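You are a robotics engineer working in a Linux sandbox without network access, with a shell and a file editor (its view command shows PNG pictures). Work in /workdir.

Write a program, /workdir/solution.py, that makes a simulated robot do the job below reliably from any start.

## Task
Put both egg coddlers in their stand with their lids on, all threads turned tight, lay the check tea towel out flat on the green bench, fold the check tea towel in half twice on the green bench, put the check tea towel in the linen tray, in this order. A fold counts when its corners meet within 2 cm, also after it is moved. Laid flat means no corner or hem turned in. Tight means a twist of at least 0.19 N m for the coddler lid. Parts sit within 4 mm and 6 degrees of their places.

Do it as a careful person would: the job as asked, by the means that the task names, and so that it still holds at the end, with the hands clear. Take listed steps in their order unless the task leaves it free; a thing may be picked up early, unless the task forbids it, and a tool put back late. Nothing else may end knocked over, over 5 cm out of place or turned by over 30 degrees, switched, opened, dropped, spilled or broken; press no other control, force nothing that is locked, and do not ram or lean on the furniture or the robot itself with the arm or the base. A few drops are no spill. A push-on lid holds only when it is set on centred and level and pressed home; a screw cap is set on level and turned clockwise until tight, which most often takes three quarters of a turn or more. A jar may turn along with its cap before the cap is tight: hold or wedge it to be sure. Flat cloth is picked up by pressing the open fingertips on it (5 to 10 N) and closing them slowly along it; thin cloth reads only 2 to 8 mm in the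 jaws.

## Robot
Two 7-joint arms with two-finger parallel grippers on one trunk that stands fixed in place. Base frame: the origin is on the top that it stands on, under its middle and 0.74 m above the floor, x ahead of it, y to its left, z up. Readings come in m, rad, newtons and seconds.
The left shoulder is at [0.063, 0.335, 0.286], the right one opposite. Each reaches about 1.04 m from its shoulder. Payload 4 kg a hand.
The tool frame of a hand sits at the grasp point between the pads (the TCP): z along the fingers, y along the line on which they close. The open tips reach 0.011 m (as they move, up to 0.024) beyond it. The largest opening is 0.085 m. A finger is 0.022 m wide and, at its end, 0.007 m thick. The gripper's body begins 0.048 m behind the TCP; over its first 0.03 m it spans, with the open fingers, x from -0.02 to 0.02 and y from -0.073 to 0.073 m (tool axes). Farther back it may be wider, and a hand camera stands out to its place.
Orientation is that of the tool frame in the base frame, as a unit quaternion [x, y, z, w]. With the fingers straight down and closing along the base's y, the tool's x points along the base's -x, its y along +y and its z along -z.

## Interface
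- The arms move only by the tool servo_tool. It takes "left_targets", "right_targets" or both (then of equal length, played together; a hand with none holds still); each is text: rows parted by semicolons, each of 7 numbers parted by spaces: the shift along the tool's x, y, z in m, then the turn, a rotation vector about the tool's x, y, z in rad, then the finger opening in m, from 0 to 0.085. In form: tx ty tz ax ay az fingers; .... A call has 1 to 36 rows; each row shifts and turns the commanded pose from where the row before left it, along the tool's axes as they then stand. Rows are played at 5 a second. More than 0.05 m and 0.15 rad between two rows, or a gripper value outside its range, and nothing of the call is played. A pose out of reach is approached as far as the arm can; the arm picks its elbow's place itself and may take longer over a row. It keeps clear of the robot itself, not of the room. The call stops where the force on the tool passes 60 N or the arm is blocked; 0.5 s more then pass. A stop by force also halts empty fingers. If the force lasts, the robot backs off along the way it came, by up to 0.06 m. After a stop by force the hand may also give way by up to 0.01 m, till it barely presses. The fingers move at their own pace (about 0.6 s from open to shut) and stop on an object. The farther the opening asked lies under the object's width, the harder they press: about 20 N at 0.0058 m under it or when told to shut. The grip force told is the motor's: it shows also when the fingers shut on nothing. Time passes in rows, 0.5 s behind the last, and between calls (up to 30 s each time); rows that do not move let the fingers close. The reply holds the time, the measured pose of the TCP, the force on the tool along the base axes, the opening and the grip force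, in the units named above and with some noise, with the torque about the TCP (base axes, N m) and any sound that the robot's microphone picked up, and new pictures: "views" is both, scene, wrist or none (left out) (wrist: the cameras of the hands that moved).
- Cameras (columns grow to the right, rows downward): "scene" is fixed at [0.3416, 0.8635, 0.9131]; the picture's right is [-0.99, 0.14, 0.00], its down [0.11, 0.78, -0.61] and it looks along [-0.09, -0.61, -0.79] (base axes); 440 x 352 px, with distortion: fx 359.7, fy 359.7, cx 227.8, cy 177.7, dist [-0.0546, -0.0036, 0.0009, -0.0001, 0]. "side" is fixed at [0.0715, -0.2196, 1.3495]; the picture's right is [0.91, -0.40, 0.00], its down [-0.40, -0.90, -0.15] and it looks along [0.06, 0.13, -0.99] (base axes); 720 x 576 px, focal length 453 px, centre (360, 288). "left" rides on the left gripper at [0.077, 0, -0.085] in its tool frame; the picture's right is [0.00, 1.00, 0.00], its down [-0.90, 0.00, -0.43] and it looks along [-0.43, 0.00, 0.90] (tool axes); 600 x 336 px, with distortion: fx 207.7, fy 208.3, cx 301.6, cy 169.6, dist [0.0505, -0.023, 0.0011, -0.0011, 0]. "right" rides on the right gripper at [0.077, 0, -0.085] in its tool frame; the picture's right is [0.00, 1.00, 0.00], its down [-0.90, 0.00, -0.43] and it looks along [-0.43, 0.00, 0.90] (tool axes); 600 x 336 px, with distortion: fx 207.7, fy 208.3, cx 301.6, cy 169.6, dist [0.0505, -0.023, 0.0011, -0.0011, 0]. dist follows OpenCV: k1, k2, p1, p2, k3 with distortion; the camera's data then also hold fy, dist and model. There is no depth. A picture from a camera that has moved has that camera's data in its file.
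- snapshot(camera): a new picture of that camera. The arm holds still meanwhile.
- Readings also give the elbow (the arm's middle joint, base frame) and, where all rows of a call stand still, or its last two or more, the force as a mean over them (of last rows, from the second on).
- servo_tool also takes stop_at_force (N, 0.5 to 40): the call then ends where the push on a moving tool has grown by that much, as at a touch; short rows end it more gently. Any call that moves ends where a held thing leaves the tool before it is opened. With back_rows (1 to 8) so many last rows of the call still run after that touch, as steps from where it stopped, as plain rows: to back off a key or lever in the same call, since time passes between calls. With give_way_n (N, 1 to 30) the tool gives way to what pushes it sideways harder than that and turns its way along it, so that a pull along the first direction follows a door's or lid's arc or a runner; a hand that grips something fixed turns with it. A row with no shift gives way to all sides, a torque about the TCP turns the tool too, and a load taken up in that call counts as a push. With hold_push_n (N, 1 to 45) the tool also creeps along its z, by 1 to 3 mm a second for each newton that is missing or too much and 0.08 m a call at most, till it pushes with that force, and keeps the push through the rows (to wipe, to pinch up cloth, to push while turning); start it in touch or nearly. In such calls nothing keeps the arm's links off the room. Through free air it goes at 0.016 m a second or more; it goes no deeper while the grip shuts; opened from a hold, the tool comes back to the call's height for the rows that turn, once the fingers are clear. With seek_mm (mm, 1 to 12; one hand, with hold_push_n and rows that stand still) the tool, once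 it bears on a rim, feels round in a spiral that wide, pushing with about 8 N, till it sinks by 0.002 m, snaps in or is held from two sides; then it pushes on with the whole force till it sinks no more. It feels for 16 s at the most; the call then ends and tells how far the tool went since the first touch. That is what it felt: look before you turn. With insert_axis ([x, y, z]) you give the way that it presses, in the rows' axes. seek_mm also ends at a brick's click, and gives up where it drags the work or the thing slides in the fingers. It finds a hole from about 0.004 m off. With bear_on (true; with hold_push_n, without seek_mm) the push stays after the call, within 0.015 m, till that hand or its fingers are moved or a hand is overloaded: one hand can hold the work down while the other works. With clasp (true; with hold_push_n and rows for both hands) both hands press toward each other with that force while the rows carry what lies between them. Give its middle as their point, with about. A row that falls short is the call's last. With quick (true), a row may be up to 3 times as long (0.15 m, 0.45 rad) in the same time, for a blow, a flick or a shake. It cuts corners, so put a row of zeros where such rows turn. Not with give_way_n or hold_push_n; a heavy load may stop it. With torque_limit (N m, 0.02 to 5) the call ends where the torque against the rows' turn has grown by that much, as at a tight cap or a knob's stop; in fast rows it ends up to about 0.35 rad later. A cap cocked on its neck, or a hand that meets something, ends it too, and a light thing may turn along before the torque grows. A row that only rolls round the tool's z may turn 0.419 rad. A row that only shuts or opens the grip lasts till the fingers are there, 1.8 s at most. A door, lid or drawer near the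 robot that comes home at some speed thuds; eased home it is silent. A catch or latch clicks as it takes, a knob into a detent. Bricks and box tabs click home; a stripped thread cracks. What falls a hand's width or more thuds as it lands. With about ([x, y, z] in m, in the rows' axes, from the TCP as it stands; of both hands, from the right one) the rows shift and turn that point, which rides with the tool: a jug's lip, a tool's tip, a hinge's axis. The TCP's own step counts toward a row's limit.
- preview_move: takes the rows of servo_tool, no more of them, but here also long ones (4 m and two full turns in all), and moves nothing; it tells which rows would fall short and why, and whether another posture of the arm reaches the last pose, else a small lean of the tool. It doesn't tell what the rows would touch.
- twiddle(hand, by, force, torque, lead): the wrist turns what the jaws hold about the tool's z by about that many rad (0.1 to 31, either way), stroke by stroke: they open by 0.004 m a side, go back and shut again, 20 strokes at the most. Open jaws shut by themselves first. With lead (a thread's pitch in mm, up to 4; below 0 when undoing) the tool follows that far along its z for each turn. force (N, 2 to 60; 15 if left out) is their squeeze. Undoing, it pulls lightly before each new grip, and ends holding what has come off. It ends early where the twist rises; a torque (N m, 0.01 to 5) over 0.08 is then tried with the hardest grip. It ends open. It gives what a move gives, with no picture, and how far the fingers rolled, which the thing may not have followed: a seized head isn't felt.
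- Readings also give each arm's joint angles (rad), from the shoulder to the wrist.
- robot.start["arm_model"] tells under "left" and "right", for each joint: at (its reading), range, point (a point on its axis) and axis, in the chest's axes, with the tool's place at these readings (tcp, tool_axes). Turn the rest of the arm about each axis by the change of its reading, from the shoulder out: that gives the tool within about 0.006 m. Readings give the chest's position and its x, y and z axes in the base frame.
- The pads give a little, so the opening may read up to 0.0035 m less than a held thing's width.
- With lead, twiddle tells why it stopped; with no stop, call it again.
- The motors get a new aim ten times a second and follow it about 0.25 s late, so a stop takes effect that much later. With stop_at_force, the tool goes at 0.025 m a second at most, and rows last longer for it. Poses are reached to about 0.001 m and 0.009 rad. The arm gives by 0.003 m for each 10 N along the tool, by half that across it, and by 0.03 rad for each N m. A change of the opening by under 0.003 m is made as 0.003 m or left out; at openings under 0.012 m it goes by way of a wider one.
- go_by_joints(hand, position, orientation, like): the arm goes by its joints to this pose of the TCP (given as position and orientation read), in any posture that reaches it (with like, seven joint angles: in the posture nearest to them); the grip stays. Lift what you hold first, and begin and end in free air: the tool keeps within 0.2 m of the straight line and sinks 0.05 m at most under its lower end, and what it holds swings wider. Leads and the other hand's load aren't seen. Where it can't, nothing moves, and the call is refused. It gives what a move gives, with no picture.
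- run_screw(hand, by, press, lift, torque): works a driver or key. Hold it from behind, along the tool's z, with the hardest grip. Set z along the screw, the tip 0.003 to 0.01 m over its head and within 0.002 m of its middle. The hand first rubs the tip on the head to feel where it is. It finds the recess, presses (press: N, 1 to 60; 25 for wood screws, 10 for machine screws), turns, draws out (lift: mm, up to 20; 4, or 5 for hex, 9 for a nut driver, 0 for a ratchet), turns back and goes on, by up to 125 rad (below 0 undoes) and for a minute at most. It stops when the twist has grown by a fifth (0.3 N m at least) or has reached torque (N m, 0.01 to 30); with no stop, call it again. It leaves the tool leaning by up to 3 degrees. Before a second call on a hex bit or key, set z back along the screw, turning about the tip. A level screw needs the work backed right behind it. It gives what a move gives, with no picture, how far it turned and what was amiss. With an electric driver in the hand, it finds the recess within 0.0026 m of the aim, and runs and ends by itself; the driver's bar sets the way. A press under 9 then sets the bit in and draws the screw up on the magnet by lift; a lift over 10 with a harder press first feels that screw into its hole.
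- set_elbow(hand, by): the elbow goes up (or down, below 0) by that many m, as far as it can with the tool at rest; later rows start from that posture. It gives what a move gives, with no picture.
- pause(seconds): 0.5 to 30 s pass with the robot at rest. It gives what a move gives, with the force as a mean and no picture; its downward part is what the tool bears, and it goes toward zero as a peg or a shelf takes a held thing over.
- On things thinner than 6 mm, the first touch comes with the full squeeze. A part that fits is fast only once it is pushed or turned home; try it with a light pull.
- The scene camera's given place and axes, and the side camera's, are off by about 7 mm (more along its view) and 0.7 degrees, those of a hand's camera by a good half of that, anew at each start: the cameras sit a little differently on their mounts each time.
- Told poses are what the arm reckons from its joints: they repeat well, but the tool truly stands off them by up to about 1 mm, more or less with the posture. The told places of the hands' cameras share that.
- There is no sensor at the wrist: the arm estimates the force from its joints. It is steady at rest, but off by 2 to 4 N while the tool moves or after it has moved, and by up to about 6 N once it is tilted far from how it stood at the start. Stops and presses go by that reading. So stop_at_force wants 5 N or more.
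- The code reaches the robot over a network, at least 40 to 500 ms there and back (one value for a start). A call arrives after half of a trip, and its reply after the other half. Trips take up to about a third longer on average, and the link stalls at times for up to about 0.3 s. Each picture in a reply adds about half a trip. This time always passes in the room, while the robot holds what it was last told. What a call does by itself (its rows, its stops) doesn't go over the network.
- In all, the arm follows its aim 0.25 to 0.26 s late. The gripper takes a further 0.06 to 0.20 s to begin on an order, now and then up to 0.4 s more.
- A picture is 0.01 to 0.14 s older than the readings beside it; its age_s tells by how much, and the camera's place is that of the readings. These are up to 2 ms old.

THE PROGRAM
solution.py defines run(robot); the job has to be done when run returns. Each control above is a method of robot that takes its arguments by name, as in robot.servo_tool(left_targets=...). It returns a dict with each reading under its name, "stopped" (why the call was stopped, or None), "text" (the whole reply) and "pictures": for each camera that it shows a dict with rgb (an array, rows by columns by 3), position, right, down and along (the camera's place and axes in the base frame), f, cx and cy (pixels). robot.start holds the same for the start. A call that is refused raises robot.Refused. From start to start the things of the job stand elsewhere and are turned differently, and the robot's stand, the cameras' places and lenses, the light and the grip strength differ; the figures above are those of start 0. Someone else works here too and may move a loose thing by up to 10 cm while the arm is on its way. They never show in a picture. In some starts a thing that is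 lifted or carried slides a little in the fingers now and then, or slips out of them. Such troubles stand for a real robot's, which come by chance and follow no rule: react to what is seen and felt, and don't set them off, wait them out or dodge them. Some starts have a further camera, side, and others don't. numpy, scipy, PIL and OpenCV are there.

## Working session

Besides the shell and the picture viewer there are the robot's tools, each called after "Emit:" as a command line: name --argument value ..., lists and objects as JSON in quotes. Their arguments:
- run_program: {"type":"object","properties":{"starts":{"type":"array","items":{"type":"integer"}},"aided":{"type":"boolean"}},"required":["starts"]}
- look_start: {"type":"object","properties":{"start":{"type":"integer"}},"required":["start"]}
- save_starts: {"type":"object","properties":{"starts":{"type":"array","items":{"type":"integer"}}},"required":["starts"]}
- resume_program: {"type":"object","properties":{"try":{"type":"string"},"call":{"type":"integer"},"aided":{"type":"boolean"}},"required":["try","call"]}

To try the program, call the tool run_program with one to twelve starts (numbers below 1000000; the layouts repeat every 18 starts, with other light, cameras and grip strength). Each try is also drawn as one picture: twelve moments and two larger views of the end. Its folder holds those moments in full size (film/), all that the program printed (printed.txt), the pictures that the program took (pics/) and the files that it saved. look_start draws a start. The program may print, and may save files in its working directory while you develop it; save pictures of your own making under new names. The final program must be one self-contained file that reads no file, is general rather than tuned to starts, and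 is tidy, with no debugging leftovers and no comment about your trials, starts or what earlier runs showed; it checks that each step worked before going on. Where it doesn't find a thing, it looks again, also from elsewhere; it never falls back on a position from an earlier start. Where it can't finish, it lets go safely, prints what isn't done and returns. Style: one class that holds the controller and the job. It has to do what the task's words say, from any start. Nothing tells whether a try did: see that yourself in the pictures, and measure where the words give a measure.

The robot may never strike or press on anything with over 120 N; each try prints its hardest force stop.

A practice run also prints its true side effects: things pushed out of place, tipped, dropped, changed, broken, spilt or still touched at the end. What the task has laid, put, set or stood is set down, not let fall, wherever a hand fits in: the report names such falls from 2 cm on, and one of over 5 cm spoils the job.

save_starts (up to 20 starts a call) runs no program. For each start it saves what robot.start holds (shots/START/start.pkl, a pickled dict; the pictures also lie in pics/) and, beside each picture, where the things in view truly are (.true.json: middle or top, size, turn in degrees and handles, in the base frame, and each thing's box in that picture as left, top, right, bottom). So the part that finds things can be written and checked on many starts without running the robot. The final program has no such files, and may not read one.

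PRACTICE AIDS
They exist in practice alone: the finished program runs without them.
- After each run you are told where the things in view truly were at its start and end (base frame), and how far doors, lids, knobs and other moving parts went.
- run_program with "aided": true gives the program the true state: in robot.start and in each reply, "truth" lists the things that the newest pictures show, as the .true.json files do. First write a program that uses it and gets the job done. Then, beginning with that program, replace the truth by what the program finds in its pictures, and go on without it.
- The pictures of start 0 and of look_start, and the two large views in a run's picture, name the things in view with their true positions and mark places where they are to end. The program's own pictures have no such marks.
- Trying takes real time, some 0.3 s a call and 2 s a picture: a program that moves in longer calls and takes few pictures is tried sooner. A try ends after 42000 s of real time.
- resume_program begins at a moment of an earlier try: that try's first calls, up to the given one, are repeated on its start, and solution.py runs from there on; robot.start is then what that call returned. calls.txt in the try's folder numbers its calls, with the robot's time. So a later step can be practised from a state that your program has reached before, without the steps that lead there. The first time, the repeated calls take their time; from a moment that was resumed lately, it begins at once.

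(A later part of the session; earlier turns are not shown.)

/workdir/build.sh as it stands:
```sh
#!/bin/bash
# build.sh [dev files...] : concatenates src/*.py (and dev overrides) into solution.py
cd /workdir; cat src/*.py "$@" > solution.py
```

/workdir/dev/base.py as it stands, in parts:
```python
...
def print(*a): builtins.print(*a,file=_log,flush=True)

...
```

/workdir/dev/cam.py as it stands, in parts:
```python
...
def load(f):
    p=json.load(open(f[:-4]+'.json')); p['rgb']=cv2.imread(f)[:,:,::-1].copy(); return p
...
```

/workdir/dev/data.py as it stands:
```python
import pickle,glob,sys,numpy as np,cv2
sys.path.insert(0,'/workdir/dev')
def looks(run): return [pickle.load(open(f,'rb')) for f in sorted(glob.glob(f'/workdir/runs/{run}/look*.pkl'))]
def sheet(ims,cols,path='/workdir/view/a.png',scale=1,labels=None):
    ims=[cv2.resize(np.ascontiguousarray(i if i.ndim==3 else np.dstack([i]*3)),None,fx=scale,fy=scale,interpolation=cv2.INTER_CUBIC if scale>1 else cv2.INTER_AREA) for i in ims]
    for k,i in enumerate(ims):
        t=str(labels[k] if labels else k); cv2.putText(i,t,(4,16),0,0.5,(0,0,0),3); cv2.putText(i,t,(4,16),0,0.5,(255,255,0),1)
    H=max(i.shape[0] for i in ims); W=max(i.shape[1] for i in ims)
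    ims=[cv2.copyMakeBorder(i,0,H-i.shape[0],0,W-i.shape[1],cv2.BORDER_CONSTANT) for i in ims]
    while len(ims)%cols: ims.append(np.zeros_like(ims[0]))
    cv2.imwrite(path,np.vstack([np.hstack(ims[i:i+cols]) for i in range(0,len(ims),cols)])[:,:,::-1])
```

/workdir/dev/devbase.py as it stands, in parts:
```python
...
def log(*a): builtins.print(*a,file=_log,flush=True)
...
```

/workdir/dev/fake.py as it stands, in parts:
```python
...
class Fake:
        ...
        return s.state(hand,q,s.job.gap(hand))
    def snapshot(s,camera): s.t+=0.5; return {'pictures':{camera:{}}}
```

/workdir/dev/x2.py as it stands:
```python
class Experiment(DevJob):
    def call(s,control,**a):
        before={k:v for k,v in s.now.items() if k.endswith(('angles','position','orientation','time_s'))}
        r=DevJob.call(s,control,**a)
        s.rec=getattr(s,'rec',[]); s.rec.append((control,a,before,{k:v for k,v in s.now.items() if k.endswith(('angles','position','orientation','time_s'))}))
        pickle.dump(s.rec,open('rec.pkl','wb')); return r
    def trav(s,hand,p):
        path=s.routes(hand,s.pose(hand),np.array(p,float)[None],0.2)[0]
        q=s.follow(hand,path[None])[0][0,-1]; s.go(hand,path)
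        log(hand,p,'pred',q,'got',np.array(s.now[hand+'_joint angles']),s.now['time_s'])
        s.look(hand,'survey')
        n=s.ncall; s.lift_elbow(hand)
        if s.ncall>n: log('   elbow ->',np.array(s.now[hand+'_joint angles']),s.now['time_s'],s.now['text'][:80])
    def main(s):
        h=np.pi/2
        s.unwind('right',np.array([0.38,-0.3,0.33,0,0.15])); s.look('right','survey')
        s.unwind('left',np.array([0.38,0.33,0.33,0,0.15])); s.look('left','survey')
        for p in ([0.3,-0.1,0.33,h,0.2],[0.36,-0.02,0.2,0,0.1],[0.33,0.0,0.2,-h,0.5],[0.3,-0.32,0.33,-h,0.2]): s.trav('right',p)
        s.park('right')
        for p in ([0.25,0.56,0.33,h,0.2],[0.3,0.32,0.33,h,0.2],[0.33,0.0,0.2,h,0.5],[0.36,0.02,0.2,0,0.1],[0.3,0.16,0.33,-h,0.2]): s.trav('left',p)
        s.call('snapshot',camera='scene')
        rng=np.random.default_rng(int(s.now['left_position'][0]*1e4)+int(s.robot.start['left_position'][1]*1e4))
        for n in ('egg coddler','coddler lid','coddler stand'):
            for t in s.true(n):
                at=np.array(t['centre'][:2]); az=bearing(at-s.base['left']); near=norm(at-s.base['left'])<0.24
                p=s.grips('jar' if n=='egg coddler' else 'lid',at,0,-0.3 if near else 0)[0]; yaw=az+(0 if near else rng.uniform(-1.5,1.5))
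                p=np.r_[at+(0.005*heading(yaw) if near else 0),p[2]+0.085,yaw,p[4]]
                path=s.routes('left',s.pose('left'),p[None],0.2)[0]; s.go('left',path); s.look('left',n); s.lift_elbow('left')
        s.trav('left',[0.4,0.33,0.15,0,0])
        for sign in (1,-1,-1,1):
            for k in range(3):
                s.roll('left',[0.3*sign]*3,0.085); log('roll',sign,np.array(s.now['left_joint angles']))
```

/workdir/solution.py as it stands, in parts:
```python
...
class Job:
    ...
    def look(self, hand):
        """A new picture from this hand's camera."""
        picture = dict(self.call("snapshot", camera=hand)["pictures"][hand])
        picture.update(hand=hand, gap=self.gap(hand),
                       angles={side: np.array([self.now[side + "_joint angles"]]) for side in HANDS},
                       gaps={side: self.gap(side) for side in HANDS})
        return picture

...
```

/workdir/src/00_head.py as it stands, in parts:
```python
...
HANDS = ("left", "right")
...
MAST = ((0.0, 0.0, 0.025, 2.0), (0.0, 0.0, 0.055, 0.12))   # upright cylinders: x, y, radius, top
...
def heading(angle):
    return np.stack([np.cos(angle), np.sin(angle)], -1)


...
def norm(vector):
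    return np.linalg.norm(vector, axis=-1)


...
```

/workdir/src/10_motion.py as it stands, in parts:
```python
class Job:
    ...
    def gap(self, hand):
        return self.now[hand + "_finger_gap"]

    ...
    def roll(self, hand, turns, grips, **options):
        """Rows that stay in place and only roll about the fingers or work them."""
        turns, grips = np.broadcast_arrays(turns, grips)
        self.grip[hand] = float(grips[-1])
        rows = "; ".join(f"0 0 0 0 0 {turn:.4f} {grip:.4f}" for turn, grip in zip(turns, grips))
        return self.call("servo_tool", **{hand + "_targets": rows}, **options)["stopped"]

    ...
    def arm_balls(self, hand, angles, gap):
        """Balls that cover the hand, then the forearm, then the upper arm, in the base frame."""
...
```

View /workdir/view/a.png

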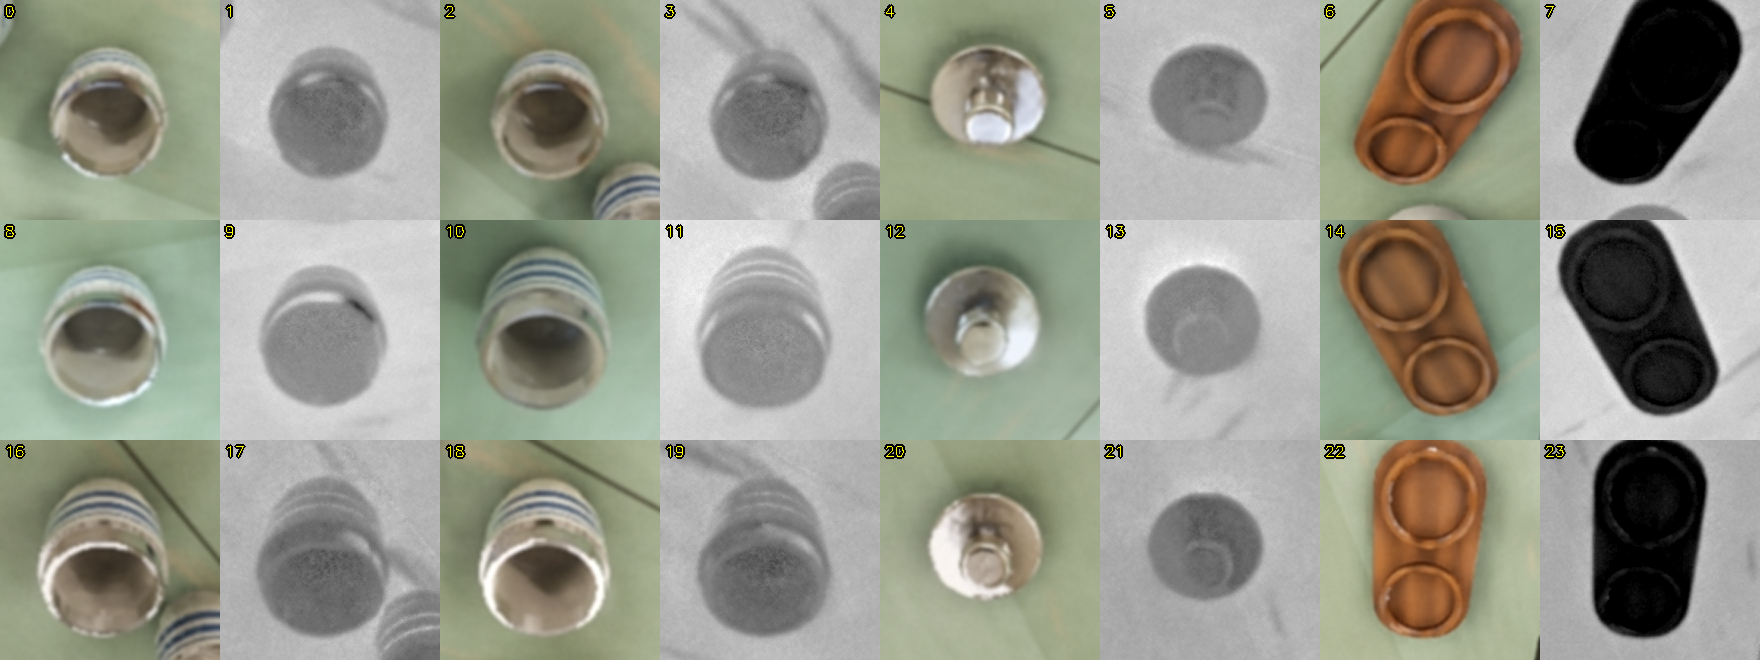

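```bash
cd /workdir && cat > src/20_camera.py <<'E'
    # ------------------------------------------------------------------ cameras

    def look(self, hand):
        """A new picture from this hand's camera."""
        picture = dict(self.call("snapshot", camera=hand)["pictures"][hand])
        picture.update(hand=hand, gaps={side: self.gap(side) for side in HANDS},
                       angles={side: np.array([self.now[side + "_joint angles"]]) for side in HANDS})
        return self.develop(picture)

    def develop(self, picture):
        """Add to a picture where the robot does not hide the view, and its colours against the bench's."""
        rgb = picture["rgb"].astype(np.float32)
        height, width = rgb.shape[:2]
        coarse = np.stack(np.meshgrid(np.arange(1.5, width, 4), np.arange(1.5, height, 4)), -1)
        origin, rays = self.rays(picture, coarse)
        balls = [self.arm_balls(side, picture["angles"][side], picture["gaps"][side])[0] for side in HANDS]
        for x, y, radius, top in MAST + tuple((*self.base[side], 0.05, 0.3) for side in HANDS):
            balls.append([(x, y, z, radius + 0.006) for z in np.arange(0.02, min(top, 0.6), radius * 0.8)])
        balls = np.vstack(balls)
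        offsets = balls[:, :3] - origin
        reach = norm(offsets) ** 2 - (balls[:, 3] + 0.003) ** 2
        hidden = (rays @ offsets[reach > 0.001].T > np.sqrt(reach[reach > 0.001])).any(-1)
        hidden = cv2.resize(hidden.astype(np.float32), (width, height)) > 0.2
        hidden |= cv2.dilate(np.uint8(cv2.blur(rgb.max(-1), (3, 3)) < 45), np.ones((5, 5))) > 0
        level = np.log(cv2.GaussianBlur(rgb, (0, 0), 0.6) + 8)
        tint = level[..., ::2] - level[..., 1:2]
        clear = tint[~hidden][::5]
        green = np.median(clear[clear @ (0.6, 0.4) < np.percentile(clear @ (0.6, 0.4), 12)], axis=0)
        for _ in range(3):
            green = np.median(clear[norm(clear - green) < 0.09], axis=0)
        tint -= green
        picture.update(seen=np.float32(~hidden), light=level[..., 1],
                       pale=tint @ np.float32([0.6, 0.8]), warm=tint @ np.float32([0.8, -0.6]))
        return picture

    def camera(self, picture):
        """The camera's place and axes, with the error of its mount taken out."""
        axes = np.array([picture["right"], picture["down"], picture["along"]]).T
        mount = self.mount[picture["hand"]]
        return picture["position"] + axes @ mount[:3], axes @ Rotation.from_rotvec(mount[3:]).as_matrix()

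    def project(self, picture, points):
        """Pixels of points in the base frame; far outside the picture for what it cannot show."""
        origin, axes = self.camera(picture)
        local = (points - origin) @ axes
        x, y = np.moveaxis(local[..., :2] / np.maximum(local[..., 2:], 1e-3), -1, 0)
        k1, k2, p1, p2, k3 = picture.get("dist", [0] * 5)
        r2 = x * x + y * y
        bulge = 1 + r2 * (k1 + r2 * (k2 + r2 * k3))
        u = picture["cx"] + picture["f"] * (x * bulge + 2 * p1 * x * y + p2 * (r2 + 2 * x * x))
        v = picture["cy"] + picture.get("fy", picture["f"]) * (y * bulge + p1 * (r2 + 2 * y * y) + 2 * p2 * x * y)
        return np.where(r2[..., None] < 2.6, np.stack([u, v], -1), -99).astype(np.float32)

    def rays(self, picture, pixels):
        """The camera's place, and the unit directions in which these pixels look."""
        lens = np.array([[picture["f"], 0, picture["cx"]], [0, picture.get("fy", picture["f"]), picture["cy"]],
                         [0, 0, 1]])
        flat = cv2.undistortPoints(np.float64(pixels).reshape(-1, 1, 2), lens, np.float64(picture.get("dist", [0] * 5)))
        origin, axes = self.camera(picture)
        rays = np.c_[flat[:, 0], np.ones(len(flat))] @ axes.T
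        return origin, (rays / norm(rays)[:, None]).reshape(pixels.shape[:-1] + (3,))

    def from_above(self, picture, places, z, *layers):
        """Whether each of a grid of places at height z is in view, and the named layers there."""
        pixels = self.project(picture, np.dstack([places, np.full(places.shape[:2], z)]))
        return [sample(picture["seen"], pixels) > 0.99] + [sample(picture[layer], pixels) for layer in layers]

    def calibrate(self, pictures):
        """Find the error of a hand camera's mount from marks that several of its pictures show."""
        hand, cell, half, play = pictures[0]["hand"], 0.0015, 9, 12
        places = grid(0.1, 0.56, -0.4, 0.6, cell)
        views = [self.from_above(picture, places, 0.012, "light", "warm", "pale") for picture in pictures]
        whole = [cv2.erode(np.uint8(view[0]), np.ones((2 * half + 7,) * 2)) for view in views]
        views = [np.dstack(view[1:]) for view in views]
        tracks = []
        for first, view in enumerate(views):
            matt = cv2.dilate(np.uint8((view[..., 1] > 0.3) & (view[..., 2] > 0.45)), np.ones((7, 7)))
            marks = cv2.goodFeaturesToTrack(view[..., 0].copy(), 60, 0.02, 7, mask=whole[first] & matt, blockSize=5)
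            for column, row in np.int32([] if marks is None else marks[:, 0]):
                patch = view[row - half:row + half + 1, column - half:column + half + 1]
                track = np.full((len(views), 2), np.nan)
                for index, other in enumerate(views):
                    reach = half + play
                    if min(row, column) < reach or not whole[index][row, column]:
                        continue
                    window = other[row - reach:row + reach + 1, column - reach:column + reach + 1]
                    match = cv2.matchTemplate(window, patch, cv2.TM_CCOEFF_NORMED)
                    spot, score = summit(match)
                    if score > 0.8:
                        place = np.r_[places[row, column] + (spot - play) * cell, 0.012]
                        track[index] = self.project(pictures[index], place)
                if np.isfinite(track[:, 0]).sum() > 1:
                    tracks.append(track)
        if len(tracks) < 20:
            raise RuntimeError(f"the {hand} camera shows too few marks to be calibrated")
        found = np.isfinite(tracks)[..., :1]
        tracks = np.where(found, tracks, 100.0)
        spread = np.repeat([0.003, 0.005], 3)

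        def misfit(mount):
            self.mount[hand] = mount * spread
            origins, rays = zip(*(self.rays(picture, tracks[:, index]) for index, picture in enumerate(pictures)))
            origins, rays = np.array(origins), np.stack(rays, 1)
            across = (np.eye(3) - rays[..., None] * rays[..., None, :]) * found[..., None]
            points = np.linalg.solve(across.sum(1), (across @ origins[..., None]).sum(1))[:, None, :, 0]
            misses = (across @ (points - origins)[..., None])[..., 0] / norm(points - origins)[..., None]
            return np.r_[misses[found[..., 0]].ravel() / 0.002, 2 * mount]

        mount = np.zeros(6)
        for scale in (5, 1):
            mount = optimize.least_squares(misfit, mount, loss="cauchy", f_scale=scale, diff_step=None).x
        self.mount[hand] = mount * spread

    def contrast(self, picture, thing, state, offset):
        """How sharply the picture changes from thing to bench at each seen point of its outline."""
        turn = Rotation.from_rotvec([0, 0, state[2]])
        pixels = self.project(picture, turn.apply(SHAPES[thing["kind"]]) + [*state[:2], thing["z"]])
        if pixels.min() == -99:
            return np.zeros(0)
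        hull = cv2.convexHull(pixels)[:, 0]
        hull = np.vstack([hull, hull[:1]])
        along = np.r_[0, np.cumsum(norm(np.diff(hull, axis=0)))]
        rim = np.stack([np.interp(np.arange(72) / 72 * along[-1], along, line) for line in hull.T], -1)
        out = (np.roll(rim, -1, 0) - np.roll(rim, 1, 0))[:, ::-1] * [1, -1]
        sides = np.float32(rim + np.array([-offset, offset])[:, None, None] * out / norm(out)[:, None])
        layer, full = LOOKS[thing["kind"]]
        inside, outside = np.clip(sample(picture[layer], sides) / full, 0, 1)
        return (inside - outside)[sample(picture["seen"], sides).min(0) > 0.99]

    def fit(self, thing, pictures, reach=0.006):
        """Move a thing's outline to where it fits the pictures best. Returns how well it does, up to 1."""
        free = 3 if thing["kind"] in ("stand", "tray") else 2
        state = np.r_[thing["at"], thing["yaw"]]
        scale = np.array([1, 1, 12])[:free]

        def edges(values, offset):
            return np.concatenate([self.contrast(picture, thing, np.r_[values, state[free:]], offset)
                                   for picture in pictures])

        for offset, step in ((4, reach), (1.6, 0.002)):
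            simplex = state[:free] + np.vstack([np.zeros(free), step * np.diag(scale)])
            state[:free] = optimize.minimize(lambda values: -np.sum(edges(values, offset)), state[:free],
                                             method="Nelder-Mead",
                                             options=dict(initial_simplex=simplex, xatol=1e-4, fatol=1)).x
        thing.update(at=state[:2].copy(), yaw=state[2])
        found = edges(state[:free], 2.5)
        return found.sum() / max(len(found), 50)

E
python3 - <<'E'
p='/workdir/src/00_head.py'; s=open(p).read()
s+='''def grid(x0, x1, y0, y1, cell):
    """Places on the bench as a picture: rows run along x and columns along y."""
    return np.stack(np.meshgrid(np.arange(x0, x1, cell), np.arange(y0, y1, cell), indexing="ij"), -1)


def sample(image, pixels):
    return cv2.remap(image, pixels, None, cv2.INTER_LINEAR)


def summit(values):
    """Row and column of the highest value, to a fraction, and that value (0 if it lies on the edge)."""
    row, column = np.unravel_index(np.argmax(values), values.shape)
    if not (0 < row < values.shape[0] - 1 and 0 < column < values.shape[1] - 1):
        return np.array([row, column], float), 0.0
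    lines = np.array([values[row - 1:row + 2, column], values[row, column - 1:column + 2]])
    return [row, column] + lines @ (-0.5, 0, 0.5) / (lines @ (-1, 2, -1) + 1e-9), values[row, column]


def body(*rings, core=(0, 0)):
    """Points of a convex body: level rings (radius, height), drawn out round a core of these half sizes."""
    out = heading((np.arange(32) + 0.5) * np.pi / 16)
    return np.vstack([np.c_[radius * out + np.sign(out) * core, np.full(32, z)] for radius, z in rings])


SHAPES = {"jar": body((0.0265, 0.018), (0.0265, 0.043), (0.023, 0.058)),
          "lid": body((0.029, 0.012), (0.011, 0.035)),
          "coddler": body((0.0265, 0.018), (0.0265, 0.043), (0.029, 0.062), (0.011, 0.085)),
          "stand": body((0.028, 0.001), (0.028, 0.012), core=(0.044, 0.008)),
          "tray": body((0.012, 0.001), (0.012, 0.03), core=(0.1255, 0.0955))}
LOOKS = {"jar": ("pale", 0.25), "lid": ("pale", 0.25), "coddler": ("pale", 0.25),
         "stand": ("warm", 0.7), "tray": ("warm", 0.35)}       # the layer that shows a thing, and its value


'''
open(p,'w').write(s)
E
./build.sh; cat > dev/off.py <<'E'
import sys,types,time,os; sys.path.insert(0,'/workdir/dev')
from data import *
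exec(''.join(open(f).read() for f in sorted(glob.glob('/workdir/src/*.py'))))
np.set_printoptions(precision=4, suppress=True, linewidth=200)
def job(n,cls=None):
    r=types.SimpleNamespace(start=pickle.load(open(f'/workdir/shots/{n%18}/start.pkl','rb'))); return (cls or Job)(r)
KIND={'egg coddler':'jar','coddler lid':'lid','coddler stand':'stand','dry tray':'tray'}
def true_things(truth):
    return [dict(kind=KIND[t['name']],at=np.array((t.get('centre') or t['top'])[:2]),z=0.0,yaw=np.radians(t['yaw']+90*(t['name']!='x'))) for t in truth if t['name'] in KIND]
E
python3 - <<'E'
exec(open('/workdir/dev/off.py').read())
ims=[]
for run,ks in (('009_start18',(1,7,11,4)),('009_start32',(0,6,14,15))):
    j=job(int(run[9:])); L=looks(run)
    for k in ks:
        t0=time.time(); p=j.develop(L[k]); 
        im=np.uint8(np.clip(np.dstack([p['warm']/0.9,p['pale']/0.35,p['pale']/0.35])*255,0,255)); im[p['seen']==0]=p['rgb'][p['seen']==0]//2+[0,60,0]
        for t in true_things(L[-1]['truth']):
            px=j.project(p,Rotation.from_rotvec([0,0,t['yaw']]).apply(SHAPES[t['kind']])+[*t['at'],0])
            if px.min()>-99: cv2.polylines(im,[np.int32(cv2.convexHull(px)*16)],True,(255,255,0),1,shift=4)
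        ims.append(im)
print(time.time()-t0); sheet(ims,3)
E
```

```text
0.02272510528564453
```

View /workdir/view/a.png

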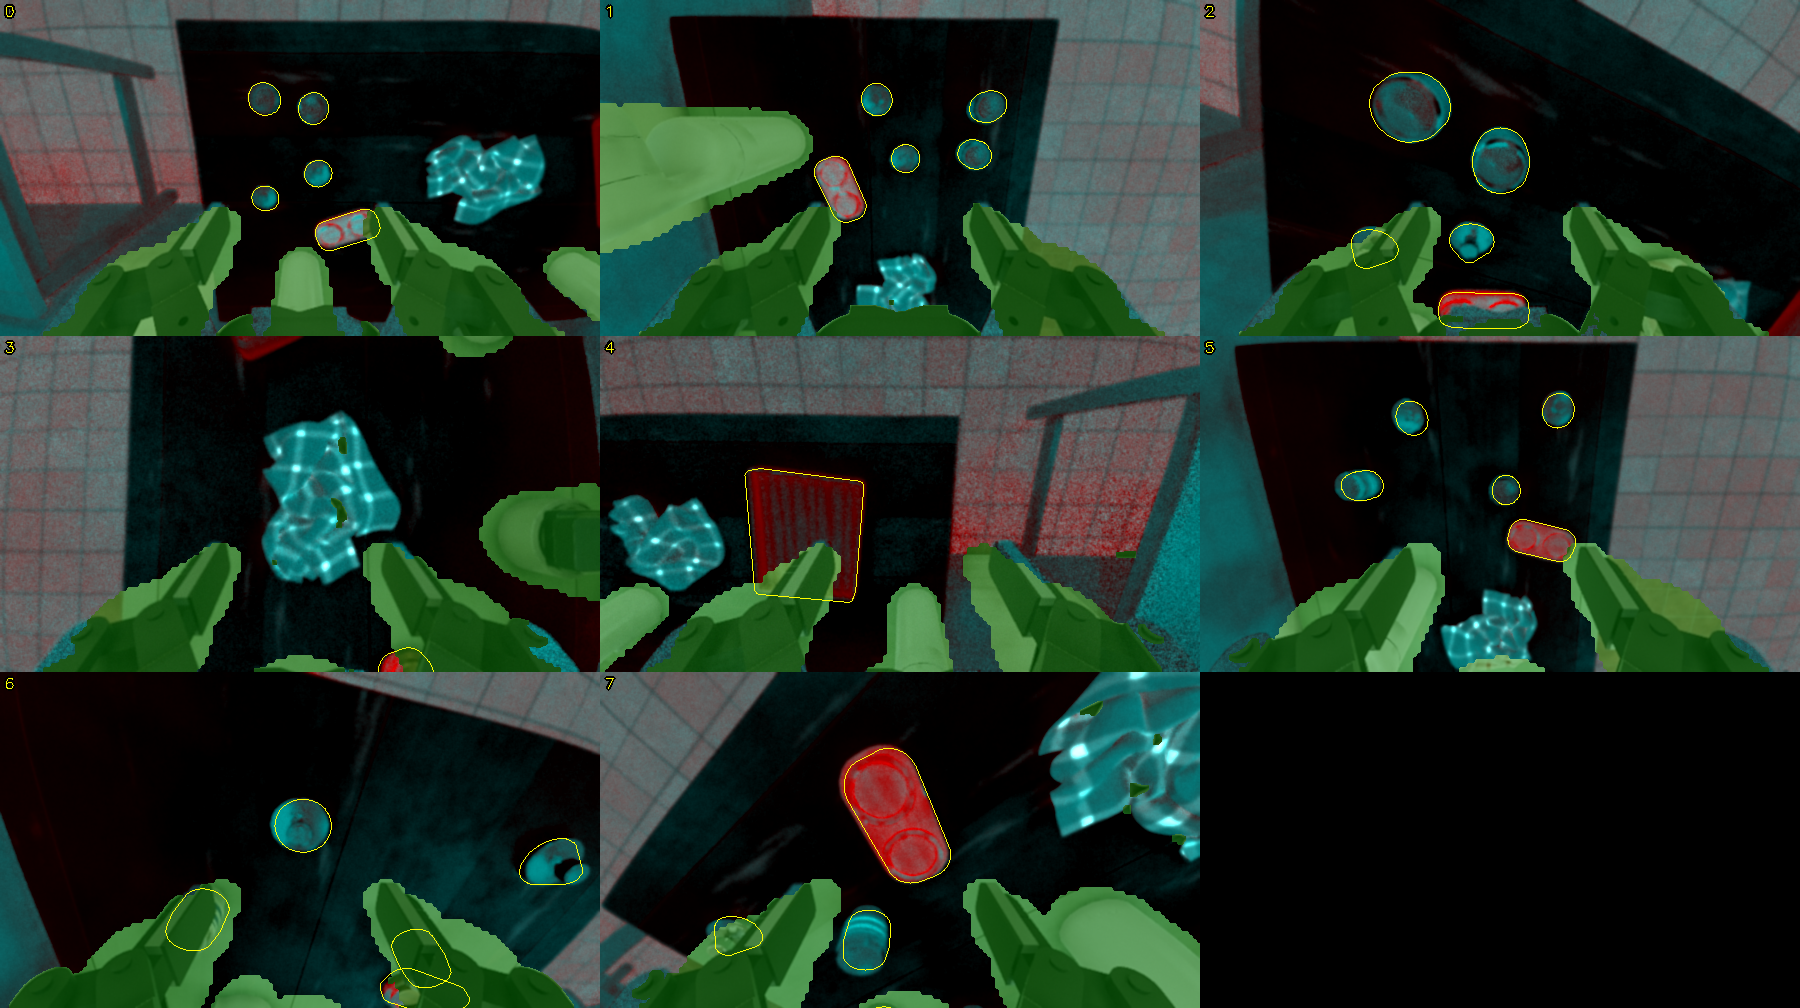

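```bash
cd /workdir && python3 - <<'E'
p='/workdir/src/20_camera.py'; s=open(p).read()
s=s.replace('''        hidden = cv2.resize(hidden.astype(np.float32), (width, height)) > 0.2
        hidden |= cv2.dilate(np.uint8(cv2.blur(rgb.max(-1), (3, 3)) < 45), np.ones((5, 5))) > 0
''','''        hidden = np.uint8(cv2.resize(np.float32(hidden), (width, height)) > 0.2)
        dark = np.uint8(cv2.blur(rgb.max(-1), (3, 3)) < 0.45 * np.percentile(rgb[..., 1], 75))
        hidden = cv2.dilate(hidden | dark & cv2.dilate(hidden, np.ones((41, 41))), np.ones((5, 5))) > 0
''')
open(p,'w').write(s)
E
cat > /tmp/c1.py <<'E'
exec(open('/workdir/dev/off.py').read())
E={k:[] for k in ('jar','lid','stand')}; E0={k:[] for k in E}
for run in sorted(glob.glob('/workdir/runs/009_*')):
    run=os.path.basename(run); j=job(int(run[9:])); L=[j.develop(l) for l in looks(run)]; T=true_things(L[-1]['truth'])
    def errs(E):
        out=[]
        for l in L[11:16]:
            t=min([t for t in T if t['kind']==KIND[l['tag']]],key=lambda t:norm(t['at']-l['pose'][:2])); u=dict(t)
            sc=j.fit(u,[l]); e=(u['at']-t['at'])*1000; y=l['pose'][3]; e=np.array([e@heading(y),e@heading(y+np.pi/2)]); E[t['kind']].append(e)
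            out.append('%s %4.1f %4.1f (%.2f)'%(t['kind'][0],*e,sc))
        return ' '.join(out)
    errs(E0); t0=time.time()
    j.calibrate([L[k] for k in eval(sys.argv[1])]); print(run,j.mount['left']*1000,'%.1fs'%(time.time()-t0),errs(E))
for k in E: print(k,'raw',np.mean(E0[k],0),np.std(E0[k],0),'cal',np.mean(E[k],0),np.std(E[k],0))
E
python3 /tmp/c1.py "(1,7,8,9,10)" | sed 's/\(\.[0-9]\)[0-9][0-9][0-9]/\1/g'
```

```text
009_start18 [ 0.5  1.046  -2.0  0.3  4.9 -6.1] 0.2s j -0.2 -0.4 (0.44) j -0.6 -0.3 (0.43) l -0.9  0.2 (0.47) l  0.5  0.5 (0.45) s -2.1  1.1 (0.50)
009_start20 [-1.1  4.1 -6.4  2.3 -2.2  0.5] 0.2s j -1.6 -0.6 (0.38) j -0.6 -0.1 (0.38) l -0.6 -0.3 (0.43) l  0.8 -0.6 (0.43) s -0.6  0.7 (0.62)
009_start21 [  4.0   2.5   3.0  -1.4   0.8 -11.1] 0.2s j -0.2  0.2 (0.33) j -1.2  0.7 (0.38) l -0.3 -0.2 (0.37) l -1.6 -0.6 (0.38) s -1.9 -0.1 (0.56)
009_start22 [ 2.6  0.2 -7.1 -3.5  6.8  2.6] 0.1s j -1.2  1.2 (0.49) j  0.2  0.5 (0.25) l -0.1  0.9 (0.47) l -1.2  2.7 (0.35) s -2.0  2.2 (0.47)
009_start23 [ 0.8 -3.538  -1.2 -3.8 -6.1  5.1] 0.3s j -0.3  1.2 (0.33) j -1.3  0.6 (0.54) l -0.7  0.3 (0.56) l -1.0  0.8 (0.53) s  0.1  2.6 (0.55)
009_start24 [ 0.6 -0.0  5.2  8.242  -4.8  1.0] 0.2s j -2.2 -0.5 (0.50) j -0.4  0.7 (0.32) l -2.0  1.7 (0.34) l -0.8  1.6 (0.37) s -2.6  3.1 (0.47)
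009_start26 [ 2.1  0.2  4.3  5.9  6.0 -9.7] 0.3s j -1.2 -0.2 (0.42) j -0.6  0.4 (0.58) l -0.6  0.1 (0.53) l -0.8  0.4 (0.49) s -3.0  1.3 (0.57)
009_start28 [ 4.8  1.9 -6.2 -1.7  1.242   1.8] 0.2s j  0.4 -0.2 (0.28) j -0.6 -0.2 (0.45) l -0.2 -0.8 (0.44) l -0.7 -0.6 (0.45) s -0.4 -0.1 (0.60)
009_start31 [ 1.9 -1.4  4.6  3.2  6.0  3.8] 0.2s j -0.7  0.1 (0.43) j -0.6 -0.3 (0.46) l -0.5 -0.4 (0.46) l -0.6 -0.1 (0.39) s -0.6  0.3 (0.60)
009_start32 [ 3.3  0.0  9.2 -1.9  0.4  2.1] 0.2s j -1.1 -0.7 (0.40) j -0.2 -0.6 (0.30) l -1.2  0.2 (0.39) l -0.6 -0.4 (0.51) s -0.5 -0.7 (0.62)
009_start34 [ 0.0  1.595   0.9 -2.0  2.1  8.1] 0.3s j  1.5  0.6 (0.31) j -0.4  0.8 (0.39) l  0.9  1.2 (0.55) l -0.1  1.4 (0.56) s  0.2  0.7 (0.64)Traceback (most recent call last):
  File "/tmp/c1.py", line 13, in <module>
    j.calibrate([L[k] for k in eval(sys.argv[1])]); print(run,j.mount['left']*1000,'%.1fs'%(time.time()-t0),errs(E))
    ~~~~~~~~~~~^^^^^^^^^^^^^^^^^^^^^^^^^^^^^^^^^^^
  File "<string>", line 424, in calibrate
RuntimeError: the left camera shows too few marks to be calibrated
```

```bash
cd /workdir && cat > /tmp/c2.py <<'E'
exec(open('/workdir/dev/off.py').read())
D=[]
for run in sorted(glob.glob('/workdir/runs/009_*')):
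    run=os.path.basename(run); j=job(int(run[9:])); L=[j.develop(l) for l in looks(run)]; T=true_things(L[-1]['truth'])
    try: j.calibrate([l for l in L if l['hand']=='left']); j.calibrate([l for l in L if l['hand']=='right'])
    except RuntimeError as e: print(run,e); continue
    D.append((j,L,T))
mk={'jar':(lambda p:body((p[0],p[1]),(p[0],p[2]),(p[3],p[4])),[26.5,18,43,23,58]),
    'lid':(lambda p:body((p[0],p[1]),(p[2],p[3])),[29,12,11,35]),
    'stand':(lambda p:body((p[0],0.001),(p[0],p[1]),core=(p[2],p[3])),[28,12,44,8]),
    'tray':(lambda p:body((p[0],0.001),(p[0],p[1]),core=(p[2],p[3])),[12,30,125.5,95.5])}
for k,(f,p0) in mk.items():
    obs=[]
    for j,L,T in D:
        for l in L:
            for t in T:
                if t['kind']==k and (k=='tray' or (norm(j.camera(l)[0]-[*t['at'],0])<0.3)) and len(j.contrast(l,t,np.r_[t['at'],t['yaw']],2))>55: obs.append((j,l,t))
    def cost(p):
        SHAPES[k]=f(p/1000); return -sum(j.contrast(l,t,np.r_[t['at'],t['yaw']],1.6).sum() for j,l,t in obs)/len(obs)/72
    p0=np.array(p0,float); r=optimize.minimize(cost,p0,method='Nelder-Mead',options=dict(initial_simplex=p0+np.vstack([0*p0,2*np.eye(len(p0))]),xatol=0.1,fatol=1e-3,maxfev=250))
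    print(k,len(obs),cost(p0),cost(r.x),r.x)
E={k:[] for k in ('jar','lid','stand')}
for j,L,T in D:
    for l in L[11:16]:
        t=min([t for t in T if t['kind']==KIND[l['tag']]],key=lambda t:norm(t['at']-l['pose'][:2])); u=dict(t)
        sc=j.fit(u,[l]); e=(u['at']-t['at'])*1000; y=l['pose'][3]; E[t['kind']].append([e@heading(y),e@heading(y+np.pi/2),np.degrees(u['yaw']-t['yaw'])])
for k in E: print(k,np.mean(E[k],0),np.std(E[k],0),np.abs(E[k]).max(0))
E
time python3 /tmp/c2.py
```

```text
009_start21 the right camera shows too few marks to be calibrated
009_start32 the right camera shows too few marks to be calibrated
009_start35 the left camera shows too few marks to be calibrated
jar 38 -0.29890424 -0.31369716 [26.7955 19.9359 46.2017 24.4364 56.2105]
lid 42 -0.30073482 -0.38105404 [27.8997 10.8584  9.3297 33.4114]
stand 12 -0.3569584 -0.5168833 [30.4643 10.4436 40.5595  4.9232]
tray 23 -0.39390123 -0.40904987 [ 13.0846  26.0007 125.9755  95.0349]
jar [-0.263   0.1401  0.    ] [0.7496 0.5706 0.    ] [1.8963 1.1576 0.    ]
lid [-0.4465  0.1732  0.    ] [0.6733 0.6383 0.    ] [1.6406 1.4553 0.    ]
stand [-0.1397  0.4234 -0.087 ] [0.5131 0.5551 0.3547] [0.8091 1.3808 0.6041]
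real	0m16.003s
user	0m14.587s
sys	0m1.770s
```

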